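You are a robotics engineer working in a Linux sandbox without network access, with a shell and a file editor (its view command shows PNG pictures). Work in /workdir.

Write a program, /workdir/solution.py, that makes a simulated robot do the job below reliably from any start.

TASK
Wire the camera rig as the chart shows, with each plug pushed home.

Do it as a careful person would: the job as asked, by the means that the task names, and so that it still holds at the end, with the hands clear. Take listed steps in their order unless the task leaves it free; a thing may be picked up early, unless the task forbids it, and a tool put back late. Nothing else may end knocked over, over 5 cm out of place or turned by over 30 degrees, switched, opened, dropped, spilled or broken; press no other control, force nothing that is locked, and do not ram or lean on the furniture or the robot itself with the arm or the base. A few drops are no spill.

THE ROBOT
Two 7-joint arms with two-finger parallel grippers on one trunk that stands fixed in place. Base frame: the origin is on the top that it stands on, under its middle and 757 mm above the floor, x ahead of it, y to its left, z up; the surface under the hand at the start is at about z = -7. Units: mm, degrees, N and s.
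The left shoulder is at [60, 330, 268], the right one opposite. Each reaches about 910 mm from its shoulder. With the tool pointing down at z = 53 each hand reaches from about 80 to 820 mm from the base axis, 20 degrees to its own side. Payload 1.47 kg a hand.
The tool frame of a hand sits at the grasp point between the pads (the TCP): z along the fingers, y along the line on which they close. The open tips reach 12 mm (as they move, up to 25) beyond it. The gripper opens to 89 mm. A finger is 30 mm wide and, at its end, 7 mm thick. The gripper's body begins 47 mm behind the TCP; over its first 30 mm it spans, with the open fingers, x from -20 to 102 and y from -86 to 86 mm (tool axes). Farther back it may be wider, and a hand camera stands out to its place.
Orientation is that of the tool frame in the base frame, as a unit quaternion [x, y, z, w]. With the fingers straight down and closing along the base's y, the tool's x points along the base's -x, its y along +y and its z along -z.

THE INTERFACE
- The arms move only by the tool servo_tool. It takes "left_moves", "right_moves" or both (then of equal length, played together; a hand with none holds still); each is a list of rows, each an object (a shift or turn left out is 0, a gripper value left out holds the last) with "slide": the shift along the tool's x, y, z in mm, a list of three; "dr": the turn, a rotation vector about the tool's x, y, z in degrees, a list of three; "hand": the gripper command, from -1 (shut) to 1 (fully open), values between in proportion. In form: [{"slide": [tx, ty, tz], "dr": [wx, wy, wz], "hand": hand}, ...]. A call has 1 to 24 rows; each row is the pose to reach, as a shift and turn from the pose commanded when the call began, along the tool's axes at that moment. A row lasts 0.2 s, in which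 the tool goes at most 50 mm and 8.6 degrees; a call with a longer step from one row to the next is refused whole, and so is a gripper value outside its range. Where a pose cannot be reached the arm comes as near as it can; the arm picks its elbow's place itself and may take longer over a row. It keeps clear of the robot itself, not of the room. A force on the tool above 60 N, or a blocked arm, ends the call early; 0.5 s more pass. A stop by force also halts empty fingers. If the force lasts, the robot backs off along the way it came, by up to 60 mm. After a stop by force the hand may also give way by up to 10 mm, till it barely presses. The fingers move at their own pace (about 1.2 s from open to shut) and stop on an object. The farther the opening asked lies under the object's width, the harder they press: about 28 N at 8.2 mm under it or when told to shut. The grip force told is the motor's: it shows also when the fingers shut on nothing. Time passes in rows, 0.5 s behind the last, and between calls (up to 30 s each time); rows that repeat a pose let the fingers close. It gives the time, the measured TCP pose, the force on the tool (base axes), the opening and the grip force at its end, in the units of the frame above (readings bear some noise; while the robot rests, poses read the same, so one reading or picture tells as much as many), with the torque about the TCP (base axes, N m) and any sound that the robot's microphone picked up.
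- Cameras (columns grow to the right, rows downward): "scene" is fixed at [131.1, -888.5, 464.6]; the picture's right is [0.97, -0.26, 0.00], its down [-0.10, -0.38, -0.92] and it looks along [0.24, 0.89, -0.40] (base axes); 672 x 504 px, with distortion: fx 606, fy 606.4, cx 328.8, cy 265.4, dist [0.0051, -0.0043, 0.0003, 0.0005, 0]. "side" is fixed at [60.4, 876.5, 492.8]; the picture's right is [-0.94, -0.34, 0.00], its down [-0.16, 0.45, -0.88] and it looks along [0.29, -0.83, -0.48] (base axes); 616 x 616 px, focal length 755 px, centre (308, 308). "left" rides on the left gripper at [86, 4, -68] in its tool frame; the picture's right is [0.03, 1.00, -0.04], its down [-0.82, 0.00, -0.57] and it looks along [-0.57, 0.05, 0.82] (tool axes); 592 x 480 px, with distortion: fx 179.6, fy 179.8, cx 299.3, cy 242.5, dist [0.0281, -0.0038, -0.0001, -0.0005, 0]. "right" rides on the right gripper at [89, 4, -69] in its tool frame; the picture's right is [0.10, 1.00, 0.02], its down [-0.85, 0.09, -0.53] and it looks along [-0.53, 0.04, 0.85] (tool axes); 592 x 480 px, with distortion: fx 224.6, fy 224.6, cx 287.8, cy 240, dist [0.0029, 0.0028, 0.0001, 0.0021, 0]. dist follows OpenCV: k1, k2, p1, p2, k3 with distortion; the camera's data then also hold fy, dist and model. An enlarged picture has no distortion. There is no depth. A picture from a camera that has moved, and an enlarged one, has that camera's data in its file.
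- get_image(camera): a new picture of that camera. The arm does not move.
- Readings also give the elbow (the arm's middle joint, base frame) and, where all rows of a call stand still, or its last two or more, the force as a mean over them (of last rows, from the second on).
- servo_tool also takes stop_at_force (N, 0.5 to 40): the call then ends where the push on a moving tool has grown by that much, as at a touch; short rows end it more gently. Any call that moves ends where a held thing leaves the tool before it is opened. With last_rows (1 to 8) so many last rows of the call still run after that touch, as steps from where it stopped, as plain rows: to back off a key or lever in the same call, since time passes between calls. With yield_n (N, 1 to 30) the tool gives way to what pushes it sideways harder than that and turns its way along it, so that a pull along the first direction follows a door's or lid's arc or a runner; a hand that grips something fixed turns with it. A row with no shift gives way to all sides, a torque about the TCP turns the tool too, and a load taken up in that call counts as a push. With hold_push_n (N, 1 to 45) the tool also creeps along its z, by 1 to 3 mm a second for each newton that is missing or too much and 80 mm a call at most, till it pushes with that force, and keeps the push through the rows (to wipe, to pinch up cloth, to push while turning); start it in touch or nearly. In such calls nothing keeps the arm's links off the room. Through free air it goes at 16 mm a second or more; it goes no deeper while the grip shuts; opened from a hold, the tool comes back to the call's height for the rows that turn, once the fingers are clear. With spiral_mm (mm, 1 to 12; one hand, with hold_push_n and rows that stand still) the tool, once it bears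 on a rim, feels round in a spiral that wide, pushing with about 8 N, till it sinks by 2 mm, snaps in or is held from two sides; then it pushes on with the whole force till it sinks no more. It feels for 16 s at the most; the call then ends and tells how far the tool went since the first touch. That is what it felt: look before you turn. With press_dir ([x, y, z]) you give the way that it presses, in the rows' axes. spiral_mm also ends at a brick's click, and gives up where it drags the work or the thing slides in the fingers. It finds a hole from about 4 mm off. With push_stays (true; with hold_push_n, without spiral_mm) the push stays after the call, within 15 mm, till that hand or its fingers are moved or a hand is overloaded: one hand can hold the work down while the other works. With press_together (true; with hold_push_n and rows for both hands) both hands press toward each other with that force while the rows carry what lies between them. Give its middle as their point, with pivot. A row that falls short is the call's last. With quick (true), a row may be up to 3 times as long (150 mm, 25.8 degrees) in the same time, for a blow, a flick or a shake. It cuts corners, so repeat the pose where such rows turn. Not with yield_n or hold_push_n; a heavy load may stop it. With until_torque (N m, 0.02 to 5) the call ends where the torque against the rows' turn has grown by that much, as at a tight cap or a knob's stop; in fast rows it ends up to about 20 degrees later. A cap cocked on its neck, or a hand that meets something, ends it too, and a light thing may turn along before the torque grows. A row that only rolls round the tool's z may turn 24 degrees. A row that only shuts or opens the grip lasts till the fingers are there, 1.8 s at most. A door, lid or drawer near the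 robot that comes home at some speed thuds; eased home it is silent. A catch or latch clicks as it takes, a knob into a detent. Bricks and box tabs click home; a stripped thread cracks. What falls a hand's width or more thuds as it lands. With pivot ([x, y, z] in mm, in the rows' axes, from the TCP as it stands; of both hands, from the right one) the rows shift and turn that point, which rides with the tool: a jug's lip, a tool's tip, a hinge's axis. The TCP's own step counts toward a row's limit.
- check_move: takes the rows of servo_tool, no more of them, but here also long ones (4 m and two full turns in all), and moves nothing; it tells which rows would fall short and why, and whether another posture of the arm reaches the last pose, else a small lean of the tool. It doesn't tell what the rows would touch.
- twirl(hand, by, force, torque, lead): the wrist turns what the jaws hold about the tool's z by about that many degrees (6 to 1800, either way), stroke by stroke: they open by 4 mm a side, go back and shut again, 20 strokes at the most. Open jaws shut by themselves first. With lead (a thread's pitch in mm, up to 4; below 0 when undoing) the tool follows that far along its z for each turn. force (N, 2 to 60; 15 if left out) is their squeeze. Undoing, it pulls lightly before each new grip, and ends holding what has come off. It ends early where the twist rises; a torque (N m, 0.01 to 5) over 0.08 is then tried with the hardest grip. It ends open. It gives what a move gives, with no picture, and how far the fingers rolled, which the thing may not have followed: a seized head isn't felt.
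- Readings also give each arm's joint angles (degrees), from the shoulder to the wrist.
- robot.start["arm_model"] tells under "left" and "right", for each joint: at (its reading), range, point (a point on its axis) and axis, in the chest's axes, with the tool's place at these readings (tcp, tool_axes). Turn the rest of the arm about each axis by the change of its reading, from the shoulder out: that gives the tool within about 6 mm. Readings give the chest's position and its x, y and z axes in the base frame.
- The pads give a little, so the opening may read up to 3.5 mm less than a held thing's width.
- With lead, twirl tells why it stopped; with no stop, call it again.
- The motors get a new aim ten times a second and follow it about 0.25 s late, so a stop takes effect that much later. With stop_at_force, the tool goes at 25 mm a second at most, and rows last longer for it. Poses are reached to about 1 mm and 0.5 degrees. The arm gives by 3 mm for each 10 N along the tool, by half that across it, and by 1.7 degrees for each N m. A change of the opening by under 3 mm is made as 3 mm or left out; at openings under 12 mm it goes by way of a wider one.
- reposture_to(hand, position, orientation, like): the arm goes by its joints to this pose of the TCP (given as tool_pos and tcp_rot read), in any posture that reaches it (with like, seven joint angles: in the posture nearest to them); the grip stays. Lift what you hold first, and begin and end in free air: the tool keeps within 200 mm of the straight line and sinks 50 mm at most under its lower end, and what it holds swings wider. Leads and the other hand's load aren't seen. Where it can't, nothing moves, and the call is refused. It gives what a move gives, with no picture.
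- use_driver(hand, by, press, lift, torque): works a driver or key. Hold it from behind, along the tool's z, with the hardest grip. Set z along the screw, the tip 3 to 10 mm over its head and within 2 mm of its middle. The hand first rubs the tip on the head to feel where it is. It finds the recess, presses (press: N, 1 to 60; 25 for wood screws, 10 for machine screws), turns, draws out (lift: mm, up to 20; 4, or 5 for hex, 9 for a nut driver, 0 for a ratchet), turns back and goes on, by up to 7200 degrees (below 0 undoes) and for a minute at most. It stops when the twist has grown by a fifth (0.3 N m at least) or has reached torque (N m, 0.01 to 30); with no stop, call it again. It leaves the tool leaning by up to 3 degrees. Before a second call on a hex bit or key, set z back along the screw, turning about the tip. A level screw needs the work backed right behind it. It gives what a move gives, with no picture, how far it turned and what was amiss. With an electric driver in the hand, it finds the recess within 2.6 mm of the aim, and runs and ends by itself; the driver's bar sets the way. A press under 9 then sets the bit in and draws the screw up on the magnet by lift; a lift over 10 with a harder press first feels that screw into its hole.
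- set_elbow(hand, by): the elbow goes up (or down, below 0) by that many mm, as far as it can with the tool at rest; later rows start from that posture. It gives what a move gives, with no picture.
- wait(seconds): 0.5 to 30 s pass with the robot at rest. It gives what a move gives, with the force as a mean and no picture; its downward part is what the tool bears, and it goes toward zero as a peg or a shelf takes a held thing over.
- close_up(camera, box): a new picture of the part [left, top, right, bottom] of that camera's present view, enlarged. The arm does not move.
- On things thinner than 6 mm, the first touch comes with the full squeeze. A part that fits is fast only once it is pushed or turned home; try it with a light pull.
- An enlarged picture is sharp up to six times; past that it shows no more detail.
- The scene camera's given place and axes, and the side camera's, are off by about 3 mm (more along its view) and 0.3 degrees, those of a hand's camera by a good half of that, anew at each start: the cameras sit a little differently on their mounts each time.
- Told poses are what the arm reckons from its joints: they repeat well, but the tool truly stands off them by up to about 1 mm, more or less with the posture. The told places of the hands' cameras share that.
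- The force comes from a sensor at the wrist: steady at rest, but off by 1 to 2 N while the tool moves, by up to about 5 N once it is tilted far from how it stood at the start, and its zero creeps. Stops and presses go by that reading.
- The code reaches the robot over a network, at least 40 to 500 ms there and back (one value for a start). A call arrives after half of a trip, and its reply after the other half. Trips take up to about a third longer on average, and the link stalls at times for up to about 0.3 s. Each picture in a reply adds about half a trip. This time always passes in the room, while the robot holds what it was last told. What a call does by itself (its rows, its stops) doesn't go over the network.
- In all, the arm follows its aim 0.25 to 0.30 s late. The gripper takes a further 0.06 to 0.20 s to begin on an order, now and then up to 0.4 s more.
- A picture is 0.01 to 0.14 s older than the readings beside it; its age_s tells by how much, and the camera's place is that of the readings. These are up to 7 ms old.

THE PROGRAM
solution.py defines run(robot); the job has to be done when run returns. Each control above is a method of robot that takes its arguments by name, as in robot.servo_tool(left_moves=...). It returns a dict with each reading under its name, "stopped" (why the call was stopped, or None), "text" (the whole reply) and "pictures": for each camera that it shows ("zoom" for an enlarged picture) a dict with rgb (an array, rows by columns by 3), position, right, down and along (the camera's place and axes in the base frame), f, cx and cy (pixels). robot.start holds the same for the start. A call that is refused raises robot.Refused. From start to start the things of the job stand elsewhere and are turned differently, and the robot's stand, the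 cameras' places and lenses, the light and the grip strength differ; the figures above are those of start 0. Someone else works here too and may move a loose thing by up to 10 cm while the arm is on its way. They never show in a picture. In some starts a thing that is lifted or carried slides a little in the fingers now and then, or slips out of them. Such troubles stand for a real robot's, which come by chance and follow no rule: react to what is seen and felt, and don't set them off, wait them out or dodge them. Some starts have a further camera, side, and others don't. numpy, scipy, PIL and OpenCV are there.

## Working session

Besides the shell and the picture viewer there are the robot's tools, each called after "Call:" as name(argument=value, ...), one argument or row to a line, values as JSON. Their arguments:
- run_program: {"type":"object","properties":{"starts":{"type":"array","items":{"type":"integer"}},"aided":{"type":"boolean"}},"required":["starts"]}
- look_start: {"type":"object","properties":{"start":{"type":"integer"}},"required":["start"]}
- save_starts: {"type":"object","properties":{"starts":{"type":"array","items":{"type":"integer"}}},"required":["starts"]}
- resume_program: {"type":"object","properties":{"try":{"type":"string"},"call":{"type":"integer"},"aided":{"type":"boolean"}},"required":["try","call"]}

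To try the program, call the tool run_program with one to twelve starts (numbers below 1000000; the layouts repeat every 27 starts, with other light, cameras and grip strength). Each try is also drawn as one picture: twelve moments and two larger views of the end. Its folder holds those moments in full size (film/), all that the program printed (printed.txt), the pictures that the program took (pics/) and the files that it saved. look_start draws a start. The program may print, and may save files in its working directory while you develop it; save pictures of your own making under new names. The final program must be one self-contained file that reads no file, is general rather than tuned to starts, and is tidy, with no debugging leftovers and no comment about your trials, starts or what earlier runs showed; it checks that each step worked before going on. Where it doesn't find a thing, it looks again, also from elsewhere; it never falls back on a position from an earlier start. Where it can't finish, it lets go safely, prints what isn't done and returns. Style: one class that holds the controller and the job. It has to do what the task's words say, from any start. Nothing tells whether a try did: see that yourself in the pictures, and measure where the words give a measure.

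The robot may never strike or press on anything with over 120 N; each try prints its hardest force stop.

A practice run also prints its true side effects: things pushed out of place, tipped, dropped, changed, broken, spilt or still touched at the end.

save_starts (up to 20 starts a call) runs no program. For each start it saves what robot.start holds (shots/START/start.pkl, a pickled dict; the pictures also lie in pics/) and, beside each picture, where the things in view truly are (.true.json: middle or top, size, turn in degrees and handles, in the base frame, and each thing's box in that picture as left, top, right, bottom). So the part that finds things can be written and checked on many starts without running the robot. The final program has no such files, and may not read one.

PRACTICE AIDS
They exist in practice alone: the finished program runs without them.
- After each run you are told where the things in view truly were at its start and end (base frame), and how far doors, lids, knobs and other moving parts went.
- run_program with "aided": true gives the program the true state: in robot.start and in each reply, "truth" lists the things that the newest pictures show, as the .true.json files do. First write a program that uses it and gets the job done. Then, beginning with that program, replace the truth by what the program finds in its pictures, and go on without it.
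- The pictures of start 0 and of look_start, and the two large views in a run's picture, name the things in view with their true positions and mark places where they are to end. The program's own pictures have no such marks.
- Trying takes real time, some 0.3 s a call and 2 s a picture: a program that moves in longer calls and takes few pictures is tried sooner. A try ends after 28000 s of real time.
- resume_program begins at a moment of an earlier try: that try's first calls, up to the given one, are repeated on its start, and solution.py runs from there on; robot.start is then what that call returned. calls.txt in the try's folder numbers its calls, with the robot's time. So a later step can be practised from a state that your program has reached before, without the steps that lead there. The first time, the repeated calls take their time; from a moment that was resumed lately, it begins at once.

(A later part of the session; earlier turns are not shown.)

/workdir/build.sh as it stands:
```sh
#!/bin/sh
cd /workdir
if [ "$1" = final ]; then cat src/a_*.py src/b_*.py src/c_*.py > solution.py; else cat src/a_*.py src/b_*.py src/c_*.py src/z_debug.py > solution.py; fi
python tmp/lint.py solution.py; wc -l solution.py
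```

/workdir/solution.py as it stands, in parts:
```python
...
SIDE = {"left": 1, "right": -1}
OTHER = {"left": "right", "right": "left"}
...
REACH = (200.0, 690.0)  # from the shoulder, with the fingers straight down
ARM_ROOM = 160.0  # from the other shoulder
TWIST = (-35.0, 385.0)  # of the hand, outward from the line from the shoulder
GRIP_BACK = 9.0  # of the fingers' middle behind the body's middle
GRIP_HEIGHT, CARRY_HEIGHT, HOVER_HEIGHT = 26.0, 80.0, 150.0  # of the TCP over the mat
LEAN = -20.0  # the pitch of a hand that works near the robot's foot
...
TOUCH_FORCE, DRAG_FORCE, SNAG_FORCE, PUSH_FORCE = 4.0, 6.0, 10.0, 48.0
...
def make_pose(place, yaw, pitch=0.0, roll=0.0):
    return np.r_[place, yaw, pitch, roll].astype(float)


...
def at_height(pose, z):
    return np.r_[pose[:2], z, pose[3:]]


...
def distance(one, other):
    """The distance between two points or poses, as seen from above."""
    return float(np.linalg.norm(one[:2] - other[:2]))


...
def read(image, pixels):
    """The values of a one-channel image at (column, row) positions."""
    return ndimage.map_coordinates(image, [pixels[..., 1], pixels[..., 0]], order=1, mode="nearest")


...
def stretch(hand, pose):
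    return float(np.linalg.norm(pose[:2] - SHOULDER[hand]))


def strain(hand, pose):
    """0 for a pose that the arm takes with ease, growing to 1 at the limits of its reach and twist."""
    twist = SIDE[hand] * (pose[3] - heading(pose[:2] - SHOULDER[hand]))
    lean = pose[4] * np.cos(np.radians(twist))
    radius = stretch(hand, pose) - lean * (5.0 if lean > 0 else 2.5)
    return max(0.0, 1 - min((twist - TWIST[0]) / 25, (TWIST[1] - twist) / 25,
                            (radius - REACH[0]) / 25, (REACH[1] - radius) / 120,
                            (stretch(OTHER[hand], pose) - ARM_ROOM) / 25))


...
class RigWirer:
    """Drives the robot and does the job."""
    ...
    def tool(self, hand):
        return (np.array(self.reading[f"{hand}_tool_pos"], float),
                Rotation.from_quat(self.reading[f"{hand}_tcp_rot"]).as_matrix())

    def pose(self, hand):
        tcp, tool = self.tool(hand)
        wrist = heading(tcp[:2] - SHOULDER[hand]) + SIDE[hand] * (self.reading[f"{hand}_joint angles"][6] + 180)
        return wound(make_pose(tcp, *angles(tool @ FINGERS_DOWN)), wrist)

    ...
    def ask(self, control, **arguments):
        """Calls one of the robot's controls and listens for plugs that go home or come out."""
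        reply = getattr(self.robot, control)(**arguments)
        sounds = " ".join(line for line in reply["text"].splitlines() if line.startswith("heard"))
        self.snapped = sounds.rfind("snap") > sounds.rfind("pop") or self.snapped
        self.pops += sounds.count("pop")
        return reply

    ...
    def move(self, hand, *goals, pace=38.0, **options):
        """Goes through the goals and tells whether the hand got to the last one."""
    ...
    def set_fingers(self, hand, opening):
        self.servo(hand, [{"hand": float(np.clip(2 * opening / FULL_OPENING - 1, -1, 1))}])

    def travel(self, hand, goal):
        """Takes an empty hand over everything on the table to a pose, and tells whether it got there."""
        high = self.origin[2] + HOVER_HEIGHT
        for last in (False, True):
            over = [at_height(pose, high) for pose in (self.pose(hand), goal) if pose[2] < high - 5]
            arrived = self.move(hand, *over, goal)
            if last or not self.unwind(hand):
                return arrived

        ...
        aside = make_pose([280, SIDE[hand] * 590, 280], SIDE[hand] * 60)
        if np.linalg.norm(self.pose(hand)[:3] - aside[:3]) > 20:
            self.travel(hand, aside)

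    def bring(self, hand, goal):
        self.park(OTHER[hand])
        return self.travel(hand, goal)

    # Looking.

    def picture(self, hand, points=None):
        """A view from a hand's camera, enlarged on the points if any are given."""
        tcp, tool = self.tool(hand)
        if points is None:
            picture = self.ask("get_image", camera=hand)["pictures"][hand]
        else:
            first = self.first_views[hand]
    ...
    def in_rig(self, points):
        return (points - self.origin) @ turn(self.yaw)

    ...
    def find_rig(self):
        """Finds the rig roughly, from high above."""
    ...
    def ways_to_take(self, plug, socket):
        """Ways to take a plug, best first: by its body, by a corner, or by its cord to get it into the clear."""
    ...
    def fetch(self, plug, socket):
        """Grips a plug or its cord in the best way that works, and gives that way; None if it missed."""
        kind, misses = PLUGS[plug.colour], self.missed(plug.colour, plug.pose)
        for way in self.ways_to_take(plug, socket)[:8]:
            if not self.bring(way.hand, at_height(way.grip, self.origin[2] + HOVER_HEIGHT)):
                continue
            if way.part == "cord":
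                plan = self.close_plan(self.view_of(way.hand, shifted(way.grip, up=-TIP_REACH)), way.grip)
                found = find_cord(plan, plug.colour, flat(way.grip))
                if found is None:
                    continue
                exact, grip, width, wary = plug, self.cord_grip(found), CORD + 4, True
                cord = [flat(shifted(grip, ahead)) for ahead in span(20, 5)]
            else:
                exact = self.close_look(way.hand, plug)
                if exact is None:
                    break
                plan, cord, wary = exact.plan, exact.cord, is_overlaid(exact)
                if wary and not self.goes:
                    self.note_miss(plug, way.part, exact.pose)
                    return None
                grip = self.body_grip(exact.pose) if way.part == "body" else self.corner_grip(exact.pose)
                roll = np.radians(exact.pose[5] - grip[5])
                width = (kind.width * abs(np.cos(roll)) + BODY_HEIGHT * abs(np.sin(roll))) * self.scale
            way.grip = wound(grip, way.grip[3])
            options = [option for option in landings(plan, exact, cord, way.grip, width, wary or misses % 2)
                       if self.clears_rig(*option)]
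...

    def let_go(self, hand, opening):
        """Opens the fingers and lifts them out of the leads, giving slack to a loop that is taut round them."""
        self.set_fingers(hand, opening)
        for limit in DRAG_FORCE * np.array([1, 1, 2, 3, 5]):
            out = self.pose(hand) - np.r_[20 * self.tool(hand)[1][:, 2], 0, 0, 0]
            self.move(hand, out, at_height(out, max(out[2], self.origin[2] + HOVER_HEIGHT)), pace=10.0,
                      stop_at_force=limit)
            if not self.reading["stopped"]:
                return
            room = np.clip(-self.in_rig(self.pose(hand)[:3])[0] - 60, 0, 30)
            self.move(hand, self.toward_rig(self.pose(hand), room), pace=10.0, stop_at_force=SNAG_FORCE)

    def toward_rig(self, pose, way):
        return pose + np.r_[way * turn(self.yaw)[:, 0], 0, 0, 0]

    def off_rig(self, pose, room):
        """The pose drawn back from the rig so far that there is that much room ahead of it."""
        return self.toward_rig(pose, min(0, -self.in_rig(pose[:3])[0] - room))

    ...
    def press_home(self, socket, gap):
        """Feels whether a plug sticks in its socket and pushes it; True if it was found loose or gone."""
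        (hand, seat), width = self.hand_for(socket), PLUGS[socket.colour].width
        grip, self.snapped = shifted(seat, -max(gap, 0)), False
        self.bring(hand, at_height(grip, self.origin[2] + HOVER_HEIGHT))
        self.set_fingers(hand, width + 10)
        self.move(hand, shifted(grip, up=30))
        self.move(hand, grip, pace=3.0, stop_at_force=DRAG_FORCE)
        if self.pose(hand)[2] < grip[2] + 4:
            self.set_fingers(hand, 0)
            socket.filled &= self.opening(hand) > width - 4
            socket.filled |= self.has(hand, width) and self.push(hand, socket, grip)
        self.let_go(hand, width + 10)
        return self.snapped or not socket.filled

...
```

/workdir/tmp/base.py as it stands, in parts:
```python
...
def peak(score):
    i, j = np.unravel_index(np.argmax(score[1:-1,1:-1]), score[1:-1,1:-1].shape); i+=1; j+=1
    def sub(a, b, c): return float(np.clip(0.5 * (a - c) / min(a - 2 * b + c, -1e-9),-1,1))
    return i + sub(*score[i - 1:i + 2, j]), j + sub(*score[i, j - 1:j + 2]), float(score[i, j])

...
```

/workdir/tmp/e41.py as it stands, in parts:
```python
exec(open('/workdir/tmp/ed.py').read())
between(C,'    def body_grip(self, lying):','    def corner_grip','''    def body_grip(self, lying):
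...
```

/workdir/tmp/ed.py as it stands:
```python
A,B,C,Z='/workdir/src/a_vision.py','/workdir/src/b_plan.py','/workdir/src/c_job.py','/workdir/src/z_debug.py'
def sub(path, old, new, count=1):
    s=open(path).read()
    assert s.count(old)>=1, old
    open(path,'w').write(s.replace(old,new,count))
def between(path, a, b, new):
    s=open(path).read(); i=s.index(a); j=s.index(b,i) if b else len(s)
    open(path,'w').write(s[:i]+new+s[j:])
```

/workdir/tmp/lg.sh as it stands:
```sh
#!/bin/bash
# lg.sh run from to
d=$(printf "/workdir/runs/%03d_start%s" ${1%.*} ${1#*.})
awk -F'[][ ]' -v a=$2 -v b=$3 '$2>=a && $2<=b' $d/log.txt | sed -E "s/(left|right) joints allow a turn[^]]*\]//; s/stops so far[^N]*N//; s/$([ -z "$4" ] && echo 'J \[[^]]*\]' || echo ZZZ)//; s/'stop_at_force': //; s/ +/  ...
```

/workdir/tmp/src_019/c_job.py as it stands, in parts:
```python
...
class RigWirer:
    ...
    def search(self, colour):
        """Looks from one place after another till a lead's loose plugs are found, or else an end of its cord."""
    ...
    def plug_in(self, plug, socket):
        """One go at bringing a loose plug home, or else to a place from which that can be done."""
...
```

```bash
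cd /workdir && cat > tmp/e42.py <<'E'
exec(open('/workdir/tmp/ed.py').read())
between(C,'    def travel(self, hand, goal):','    # Looking.','''    def lift_clear(self, hand):
        """Lifts the open fingers out of the leads; a cord that is caught on them is slackened or twisted off."""
        for attempt, limit in enumerate(DRAG_FORCE * np.array([1, 1, 1, 2, 3, 5])):
            out = self.pose(hand) - np.r_[20 * self.tool(hand)[1][:, 2], 0, 0, 0]
            self.move(hand, out, at_height(out, max(out[2], self.origin[2] + FREE_HEIGHT)), pace=12.0,
                      stop_at_force=limit)
            if not self.reading["stopped"]:
                return
            depth, _, height = self.in_rig(self.pose(hand)[:3])
            slack = self.toward_rig(self.pose(hand), np.clip(-depth - 60, 0, 30))
            if height > 125:
                slack += [0, 0, -20, SIDE[hand] * 50 * (-1) ** attempt, 0, 0]
            self.move(hand, slack, pace=10.0, stop_at_force=SNAG_FORCE)

    def reposture(self, hand, upper_joints):
        """Gives a raised arm the posture that comes nearest to these angles of its three upper joints."""
        with suppress(self.robot.Refused):
            self.reading = self.ask("reposture_to", hand=hand, position=list(self.reading[f"{hand}_tool_pos"]),
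                                    orientation=list(self.reading[f"{hand}_tcp_rot"]),
                                    like=[*upper_joints, *self.joints(hand)[3:]])

    def unwind(self, hand):
        """Takes a hand high up and off the rig, and gives its arm the plain posture there."""
        raised = at_height(self.pose(hand), max(self.pose(hand)[2], self.origin[2] + 2 * HOVER_HEIGHT))
        self.move(hand, raised, self.off_rig(raised, 110))
        if self.pose(hand)[2] > self.origin[2] + FREE_HEIGHT:
            self.reposture(hand, (0, 0, 0))

    def travel(self, hand, goal):
        """Takes an empty hand over everything on the table to a pose, and tells whether it got there."""
        high = self.origin[2] + HOVER_HEIGHT
        for tries_left in (1, 0):
            over = [at_height(pose, high) for pose in (self.pose(hand), goal) if pose[2] < high - 5]
            arrived = self.move(hand, *over, goal)
            if tries_left and self.reading["stopped"]:
                self.lift_clear(hand)
            elif tries_left and np.any(np.abs(self.joints(hand)[:3]) > WOUND_UP):
                self.unwind(hand)
            else:
                return arrived

    def park(self, hand):
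        aside = make_pose([PARK[0], SIDE[hand] * 590, 280], SIDE[hand] * 60)
        if np.linalg.norm(self.pose(hand)[:3] - aside[:3]) > 20:
            self.travel(hand, aside)
        return distance(self.pose(hand), aside) < 100

    def bring(self, hand, goal):
        """Takes a hand to a pose, once the other arm is out of its way."""
        other = OTHER[hand]
        if not self.park(other):
            return False
        if stretch(other, goal) < ARM_ROOM + 60 and self.joints(other)[0] < ELBOW_OUT[0] - 20:
            self.reposture(other, ELBOW_OUT)
        return self.travel(hand, goal)

''')
sub(C,'''    def pose(self, hand):
''','''    def joints(self, hand):
        return list(self.reading[f"{hand}_joint angles"])

    def pose(self, hand):
''')
sub(C,'''(self.reading[f"{hand}_joint angles"][6] + 180)''','''(self.joints(hand)[6] + 180)''')
between(C,'    def let_go(self, hand, opening):','    def toward_rig','''    def let_go(self, hand, opening):
        self.set_fingers(hand, opening)
        self.lift_clear(hand)

''')
sub(A,'''GRIP_HEIGHT, CARRY_HEIGHT, HOVER_HEIGHT = 26.0, 80.0, 150.0''','''GRIP_HEIGHT, CARRY_HEIGHT, HOVER_HEIGHT, FREE_HEIGHT = 26.0, 80.0, 150.0, 230.0''')
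sub(A,'''ARM_ROOM = 160.0  # from the other shoulder
''','''ARM_ROOM, TRUNK_ROOM = 150.0, 125.0  # from the other shoulder, and from the robot's middle
WOUND_UP, ELBOW_OUT = (100, 75, 100), (70, -45, -80)  # angles of an arm's three upper joints
PARK = [280]
''')
sub(B,'''(stretch(OTHER[hand], pose) - ARM_ROOM) / 25))''','''(stretch(OTHER[hand], pose) - ARM_ROOM) / 35, (np.hypot(*pose[:2]) - TRUNK_ROOM) / 25))''')
sub(C,'for way in self.ways_to_take(plug, socket)[:8]:','for way in self.ways_to_take(plug, socket):')
sub(C,'if wary and not self.goes:','if wary and not misses:')
sub(C,'''        self.bring(hand, at_height(grip, self.origin[2] + HOVER_HEIGHT))
''','''        if not self.bring(hand, at_height(grip, self.origin[2] + HOVER_HEIGHT)):
            return False
''')
E
python tmp/e42.py && ./build.sh final && cat >> solution.py <<'E'

def run(robot):
    job = RigWirer(robot); job.find_rig(); job.origin[2] = -7; h = 'left'
    n = [0]; un = job.unwind
    def u(hand): n[0] += 1; print('  unwind', job.pose(hand)[:4].round(), np.round(job.joints(hand)[:3])); un(hand)
    job.unwind = u
    for px in (280, 430):
        PARK[0] = px; rng = np.random.default_rng(1); n[0] = 0; k = 0
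        while k < 22:
            g = make_pose([rng.uniform(100, 420), rng.uniform(-280, 420), 143], rng.uniform(-70, 70))
            if strain(h, g) > 1: continue
            k += 1
            ok = job.bring(h, g); job.park(h)
            if not ok: print('  fail', g.round())
        print(px, n)
        for hand, s in (('left', -1), ('right', 1)):
            print(job.bring(hand, make_pose([189, s * 247, 143], s * 37)), job.pose(hand).round(), job.joints(OTHER[hand]), job.reading[OTHER[hand] + '_elbow'], job.bring(hand, make_pose([100, s * 172, 143], s * 37)))
E
```

```text
1515 solution.py
```

Call:
run_program(
  starts=[51],
  aided=true,
)

```text
start 51: the program ran to its end; ended at 503 s after 126 calls; force stops 0; side effects: none; picture: runs/023_start51/film.png
truly, at the start (base frame, mm): red lead middle [273.0, 199.0, -6.0]; red plug middle [411.0, 203.0, -2.0], turned -107.0 degrees; red plug middle [385.0, 119.0, -2.0], turned -107.0 degrees; blue lead middle [323.0, 491.0, -6.0]; blue plug middle [443.0, 423.0, -2.0], turned -122.0 degrees; blue plug middle [345.0, 368.0, -2.0], turned -155.0 degrees; black lead middle [245.0, 115.0, -5.0]; black plug middle [318.0, 176.0, -2.0], turned -111.0 degrees; black plug middle [399.0, 60.0, -2.0], turned -96.0 degrees; green lead middle [143.0, -46.0, -6.0]; green plug middle [224.0, -128.0, -2.0], turned -97.0 degrees; green plug middle [291.0, -39.0, -2.0], turned -110.0 degrees; white lead middle [256.0, -43.0, -3.0]; white plug middle [368.0, -95.0, -2.0], turned -98.0 degrees; white plug middle [380.0, -8.0, -2.0], turned -98.0 degrees; yellow lead middle [88.0, -207.0, -6.0]
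truly, at the end (base frame, mm): red lead middle [273.0, 199.0, -6.0]; red plug middle [411.0, 203.0, -2.0], turned -107.0 degrees; red plug middle [385.0, 119.0, -2.0], turned -107.0 degrees; blue lead middle [323.0, 491.0, -6.0]; blue plug middle [443.0, 423.0, -2.0], turned -122.0 degrees; blue plug middle [345.0, 368.0, -2.0], turned -155.0 degrees; black lead middle [245.0, 115.0, -5.0]; black plug middle [318.0, 176.0, -2.0], turned -111.0 degrees; black plug middle [399.0, 60.0, -2.0], turned -96.0 degrees; green lead middle [143.0, -46.0, -6.0]; green plug middle [224.0, -128.0, -2.0], turned -97.0 degrees; green plug middle [291.0, -39.0, -2.0], turned -110.0 degrees; white lead middle [256.0, -43.0, -3.0]; white plug middle [368.0, -95.0, -2.0], turned -98.0 degrees; white plug middle [380.0, -8.0, -2.0], turned -98.0 degrees; yellow plug middle [193.0, -281.0, -2.0], turned -114.0 degrees
  fail [349. 149. 143.  58.   0.   0.]
  fail [ 408. -175.  143.   -2.    0.    0.]
  fail [153. -17. 143. -26.   0.   0.]
280 [0]
True [ 189. -246.  144.  -37.   -0.    0.] [37.9, -68.4, -52.4, 129.1, -49.0, 101.8, -121.2] [-120.0, -523.0, 405.8] False
True [188. 247. 143.  37.   0.  -0.] [38.2, -68.8, -52.3, 129.2, -49.3, 102.1, -120.7] [-120.1, 524.2, 403.8] False
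  unwind [404. -61. 143. -11.] [ 171.  -32. -114.]
  fail [ 245. -186.  143.  -14.    0.    0.]
430 [1]
True [ 189. -247.  145.  -37.    0.    0.] [58.8, -39.8, -73.1, 111.5, -38.1, 83.7, -124.9] [12.1, -506.1, 502.8] False
  unwind [213. 179. 156.  29.] [101.  18. -31.]
True [189. 248. 143.  37.  -0.   0.] [51.6, -26.8, -73.8, 112.5, -26.0, 77.0, -134.2] [26.0, 453.9, 535.9] False
```

```bash
cd /workdir && cat > tmp/e43.py <<'E'
exec(open('/workdir/tmp/ed.py').read())
between(C,'        for tries_left in (1, 0):','    def park','''        for attempt in range(3):
            over = [at_height(pose, high) for pose in (self.pose(hand), goal) if pose[2] < high - 5]
            arrived = self.move(hand, *over, goal)
            if self.reading["stopped"]:
                self.lift_clear(hand)
            elif attempt == 0 and np.any(np.abs(self.joints(hand)[:3]) > WOUND_UP):
                self.unwind(hand)
            elif arrived:
                return True
        return False

''')
sub(C,'PARK[0]','280')
sub(A,'PARK = [280]\n','')
sub(A,'(70, -45, -80)','(45, -65, -55)')
E
python tmp/e43.py && ./build.sh && tmp/lg.sh 19.46 148 176 | grep -v "free_place\|fit " | cut -c1-150; tmp/lg.sh 19.46 194 212 | grep -v "free_place" | cut -c1-150;  python tmp/show.py a 4 320 300 19.46:139c,148f,167f,199c,207f,409c,418f 19.50:279c,288f,305f 19.32:143c,152f
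```

```text
1614 solution.py
[148 289] . l 10 {10.0} [435.5 150.6 47.9] F [-0.4 -0.3 -0.5] w 12.3 27.2 
[148 289] < carry True
[149 289] < look_in_hand {tip=[ 33.3 -0.1 -20.8] pitch=-2.68}
[150 292] . l 6 {10.0} [484.8 139.2 49.1] F [-0.8 0.1 -0.8] w 12.3 27.6 
[151 295] . l 12 {4.0} [490.3 136.2 48.7] F [-1.4 0.2 -0.2] w 12.3 27.9 stopped in row 10 FORCE
[152 312] . l 3 {'hold_push_n': 6.0 'spiral_mm': 4} [493.6 136.3 47.2] F [-8.0 -3.4 4.5] w 12.3 27.8 went: [2.7 -0.1 -1.9]
[153 313] . l 1 [493.5 136.8 47.2] F [-15.1 0.7 7.6] w 12.3 27.6 
[154 314] . l 1 [494.0 136.8 46.4] F [-18.4 1.0 7.7] w 12.3 27.9 
[155 315] . l 1 [494.7 136.6 45.9] F [-21.7 2.2 5.7] w 12.3 28.2 
[156 316] . l 1 [495.3 136.4 44.9] F [-26.8 4.4 7.3] w 12.3 27.9 
[157 317] . l 1 [495.7 136.4 44.5] F [-31.9 6.1 7.1] w 12.3 28.2 
[158 318] . l 1 [495.8 136.2 44.6] F [-35.3 6.2 7.0] w 12.3 28.0 
[159 319] . l 1 [497.2 135.9 43.6] F [-37.8 6.6 4.3] w 12.3 27.9 
[160 320] . l 1 [498.1 135.8 43.1] F [-38.9 5.5 3.3] w 12.3 27.5 
[161 321] . l 1 [500.0 135.2 42.8] F [-38.8 5.7 3.3] w 12.3 27.7 
[162 322] . l 1 [502.6 134.8 42.3] F [-38.1 5.6 2.4] w 12.3 27.8 
[163 323] . l 1 [502.4 134.9 41.8] F [-26.7 0.2 1.1] w 12.3 27.3 
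[164 324] . l 1 [502.4 134.9 41.9] F [-19.6 -2.2 2.1] w 12.3 28.3 
[165 324] . l 1 [502.5 134.7 42.0] F [-17.0 -1.7 5.0] w 12.3 28.2 
[165 324] < push False
[166 328] . l 14 [443.3 154.3 46.0] F [-0.2 -0.3 -0.5] w 12.3 27.6 
[167 328] < look_in_hand None
[167 328] < insert False
[167 328] > lay_down [left [438.3 151. 21.3 -14. 0. 0. ] [418.7 70.3 22. -41.7 -0.1 -0.1]]
[168 332] . l 6 {10.0} [438.1 150.7 34.0] F [-0.4 -0.2 -0.6] w 12.3 28.0 
[168 332] < carry True
[169 334] . l 4 {10.0} [438.0 150.8 22.9] F [-0.5 -0.4 -0.3] w 12.3 27.7 
[170 335] . l 1 [437.9 150.7 23.0] F [-0.6 -0.1 -0.2] w 38.0 0.0 
[171 341] . l 14 {np.float64(6.0)} [438.7 150.2 145.5] F [-0.3 -0.3 -0.2] w 38.0 0.0 
[172 343] . l 7 [405.5 152.5 375.4] F [-0.3 -0.3 -0.4] w 38.0 0.1 
[173 344] . l 2 [405.5 152.6 375.1] F [-0.6 -0.3 -0.5] w 38.0 0.0 
[174 347] . l 0 [406.3 152.6 374.6] F [-0.5 -0.1 -0.6] w 38.0 0.1 
[175 348] . l 1 [404.3 154.4 376.1] F [-0.4 -0.2 -0.5] w 38.0 0.0 
[194 383] < search [{colour=black pose=[428.6 63.2 1.6 -44.2 0. 0. ] score=1.24}]
[194 383] > plug_in [{colour=black pose=[428.6 63.2 1.6 -44.2 0. 0. ] score=1.24} {name=DC IN colour=black place=[522.8 128.1 28. ] filled=False}]
[195 386] . l 7 [422.4 68.8 145.1] F [-0.6 -0.7 -0.7] w 37.6 0.1 
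[196 388] . l 5 [394.0 77.4 295.5] F [-0.3 -0.1 -0.6] w 37.6 0.0 
[197 390] . l 0 [394.7 77.4 295.0] F [-0.4 0.0 -0.5] w 37.6 0.0 
[198 392] . l 5 [421.4 69.7 145.9] F [-0.7 -0.4 -0.4] w 37.6 0.0 
[200 393] . l 3 [366.5 12.2 145.7] F [-0.7 0.0 -0.5] w 37.6 0.1 
[201 393] fit close_look [-1.9 -0.3 -1.4 -1. -0.1 40.7] 0.86 true None
[201 393] < close_look {colour=black pose=[426.4 63.9 1.6 -44. 0. 0. ]}
[201 393] landing 0 [0. 0. 0.] 9.0
[203 396] . l 1 [366.6 12.2 145.7] F [-0.6 0.0 -0.9] w 21.7 0.1 
[204 398] . l 7 [419.2 70.1 43.0] F [-0.7 0.0 -0.5] w 21.7 0.1 
[205 400] . l 9 {4.0} [420.4 70.1 21.6] F [-0.7 -0.2 -0.6] w 21.7 0.3 
[206 402] . l 1 [420.4 70.2 21.4] F [-1.0 -0.1 -0.5] w 12.3 28.0 
[206 402] < grip True
[206 402] < fetch {hand=left grip=[419.9 70.2 21.3 -44. 0. 0. ] part=body direct=True roll=0.00 back_out=0 behind=0 drag=False cost=0.50 slide=0.00 mi
[207 409] . l 10 {10.0} [436.2 151.0 48.3] F [-0.8 -0.1 -0.6] w 12.3 27.6 
[207 409] < carry True
[208 409] fit look_in_hand [-5.9 -0.1 -0.4 0.6 0.8 0. ] 0.31 true None
[208 409] < look_in_hand None
[208 409] < insert False
[208 409] > lay_down [left [438.3 150.5 21.3 -14.6 0. 0. ] [420.4 70.2 21.4 -44.2 0.1 0. ]]
[209 413] . l 6 {10.0} [438.0 150.5 33.0] F [-1.0 -0.3 -0.8] w 12.3 27.7 
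[209 413] < carry True
[210 415] . l 4 {10.0} [438.1 150.4 22.9] F [-0.5 0.0 -1.0] w 12.3 27.2 
[211 416] . l 1 [438.0 150.5 22.9] F [-0.9 0.1 -0.8] w 38.4 0.1 
[212 422] . l 14 {np.float64(6.0)} [438.5 150.5 145.7] F [-1.0 -0.8 -0.5] w 38.4 0.0 
```

View /workdir/tmp/a.png

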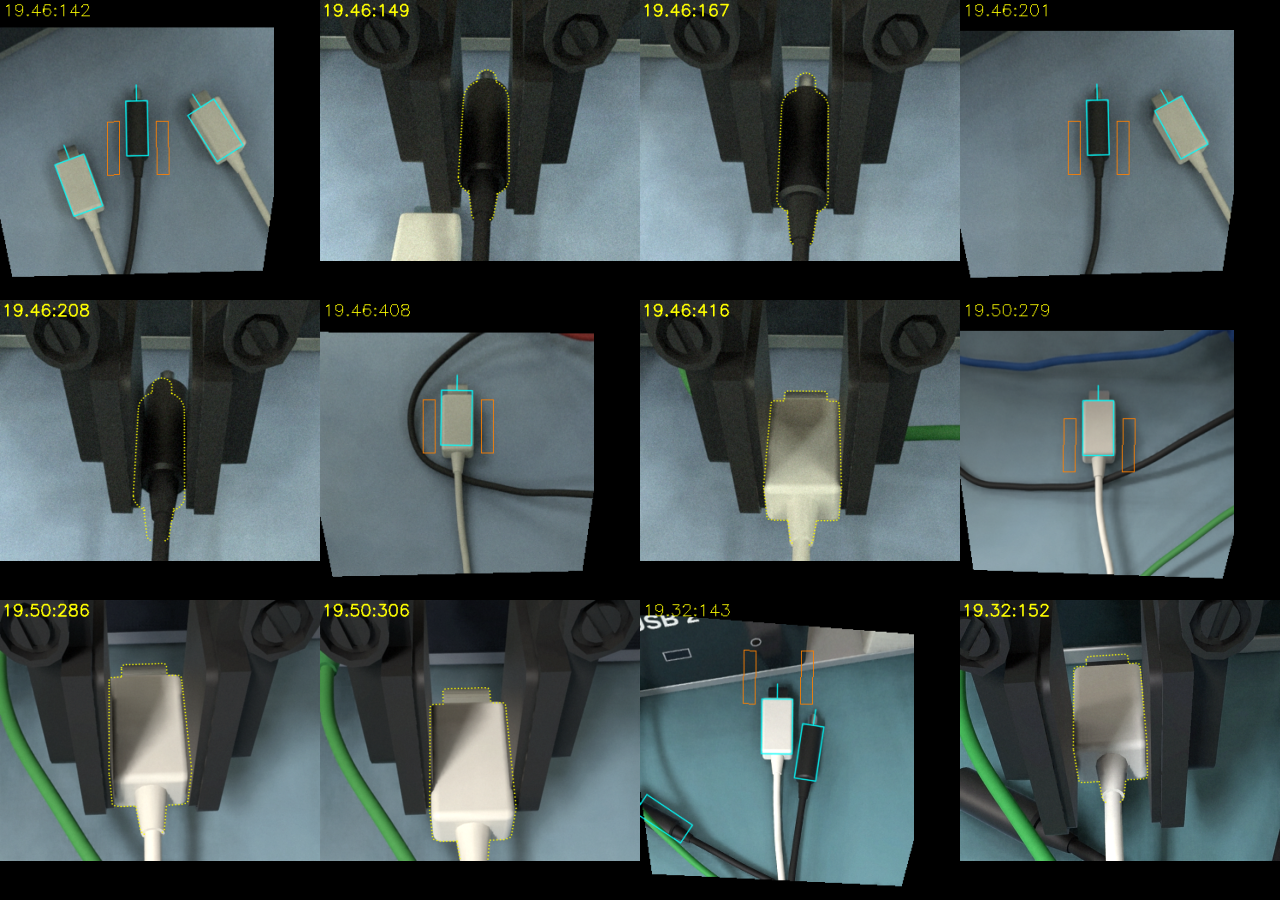

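```bash
cd /workdir && cat > tmp/t34.py <<'E'
import re,glob,sys,numpy as np
from collections import defaultdict
G=defaultdict(list); peak=defaultdict(list); fails=[]; n=0
for run in sorted(glob.glob(sys.argv[1])):
    txt=open(run+'/log.txt').read(); yaw=np.radians(float(re.search(r'END.*? yaw=([-\d.]+)',txt)[1])); R=np.array([[np.cos(yaw),-np.sin(yaw),0],[np.sin(yaw),np.cos(yaw),0],[0,0,1]])
    seq=None
    for l in txt.split('\n'):
        m=re.search(r'> plug_in.*name=([A-Z 12]+) colour=(\w+)',l)
        if m: name=m[1]; col=m[2]
        if '< look_in_hand {' in l: seq=[]; sp=None
        m=re.search(r' \. (\w) \d+ .*?(\[[-\d., ]+\]) F (\[[-\d., ]+\])',l)
        if m and seq is not None:
            seq.append((np.array(eval(m[2]))@R,np.array(eval(m[3]))@R,'snap' in l,'hold_push' in l,m[1]))
        if '< push' in l and seq:
            n+=1; k=[i for i,s in enumerate(seq) if s[3]]; k=k[0] if k else 1
            e=[i for i,s in enumerate(seq) if s[2]]; e=e[0] if e else len(seq)
            if 'False' in l: fails.append((run[5:],l.split()[0],name,seq[0][4],(seq[k][0]-seq[1][0]).round(1),seq[k][1].round(1)))
            else:
                for i in range(k,e): G[(name,seq[0][4])].append(np.r_[i-k,seq[i][1],seq[i][0][2]-seq[1][0][2]])
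                peak[col].append(max([-s[1][0] for s in seq]))
            seq=None
for k in sorted(G):
    a=np.array(G[k]); print(k,len(a),'first',a[a[:,0]==0].mean(0)[1:].round(1),'later',a[a[:,0]>=2].mean(0)[1:].round(1) if (a[:,0]>=2).any() else '')
for c in peak: print(c,np.percentile(peak[c],[10,50,90,100]).round())
print(n,len(fails))
for f in fails: print(*f)
E
python tmp/t34.py 'runs/01[679]_*'
```

```text
('CAMERA A', 'l') 89 first [-2.2  0.  -0.8  0.8] later [-14.4   0.1   1.7  -0.2]
('CAMERA B', 'r') 93 first [-2.9 -0.5 -0.5  1. ] later [-14.7  -1.3   2.    0.1]
('DC IN', 'l') 87 first [-3.1 -0.6 -0.4  0.7] later [-15.4   0.6   2.1   0. ]
('DC IN', 'r') 17 first [-3.3  1.5  0.2  0.4] later [-14.7  -0.6   2.7   0. ]
('FORCE', 'l') 10 first [-1.2 -0.8 -0.3  1.4] later [-15.1   2.4   2.7   0.1]
('FORCE', 'r') 130 first [-1.5  0.2 -0.2  0.6] later [-13.6  -1.    2.    0. ]
('LAN', 'l') 19 first [-1.8 -0.  -0.8  0.6] later [-12.    0.2   1.8  -0. ]
('LAN', 'r') 129 first [-2.5 -0.4 -0.1  0.4] later [-14.2  -2.1   2.   -0.2]
('LOAD CELL', 'l') 7 first [-2.3  1.9  0.   0. ] later [-11.1   5.5   1.6  -0.3]
('LOAD CELL', 'r') 129 first [-1.6 -0.1 -0.4  0.6] later [-13.2  -0.2   2.   -0. ]
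('NETWORK', 'r') 101 first [-2.3 -0.1 -0.6  0.5] later [-12.4  -0.2   2.1  -0. ]
('POWER', 'l') 92 first [-2.6  0.5 -0.3  1.4] later [-15.   -0.2   2.7   0.4]
('POWER', 'r') 12 first [-1.1 -0.4  0.1  1.1] later [-14.5  -4.9   2.    0. ]
('STOP', 'l') 257 first [-1.   0.3 -0.7 -0. ] later [-10.6   0.8   0.2  -0.3]
('STOP', 'r') 63 first [-0.9 -0.3 -0.2  0.3] later [-11.9  -2.2   1.    0.2]
('STOP BUTTON', 'l') 303 first [-1.   0.1 -1.  -0. ] later [-10.2   0.3  -0.1  -0.5]
('USB 1', 'l') 117 first [-2.7 -0.   0.1  0.9] later [-17.2   0.7   2.2  -0.1]
('USB 1', 'r') 4 first [-2.3 -0.3 -0.6  2.2] later [-13.6  -2.2   1.4   0. ]
('USB 2', 'l') 54 first [-2.2 -0.1 -0.5  0.5] later [-14.1   1.9   1.9  -0.2]
('USB 2', 'r') 57 first [-3.   0.1 -0.6  0.2] later [-16.7  -2.    1.5  -0.1]
black [ 1. 16. 19. 22.]
green [ 5. 13. 20. 35.]
white [ 2. 14. 19. 39.]
red [ 9. 18. 23. 28.]
blue [ 1. 15. 19. 37.]
yellow [ 6. 16. 20. 33.]
402 9
016_start19 [140 POWER l [ 2.9  0.4 -1.9] [-0.2 -2.7  1.2]
016_start20 [250 DC IN r [ 3.5 -2.7 -0.3] [-8.   2.1  9.3]
016_start25 [221 USB 2 r [ 3.9 -1.3  0.3] [-7.7  6.   8. ]
016_start25 [269 USB 2 r [ 3.5 -0.6 -0.8] [-8.4 -3.7  7.2]
017_start35 [108 CAMERA B r [12.7 -0.2 -4.1] [-5.   1.1 -2.2]
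017_start54 [375 STOP l [13.5 -0.2  0.2] [-4.1  0.7 -0.9]
019_start32 [184 USB 2 r [2.  0.3 0.2] [-10.4  -8.7  10. ]
019_start46 [165 DC IN l [ 3.2  0.9 -1.5] [-6.9 -5.3  4.5]
019_start50 [304 USB 2 l [-0.   1.1  0.4] [-1.8  0.1  0. ]
```

```bash
cd /workdir && ./build.sh && rm -rf tmp/src_024 && cp -r src tmp/src_024
```

```text
1614 solution.py
```

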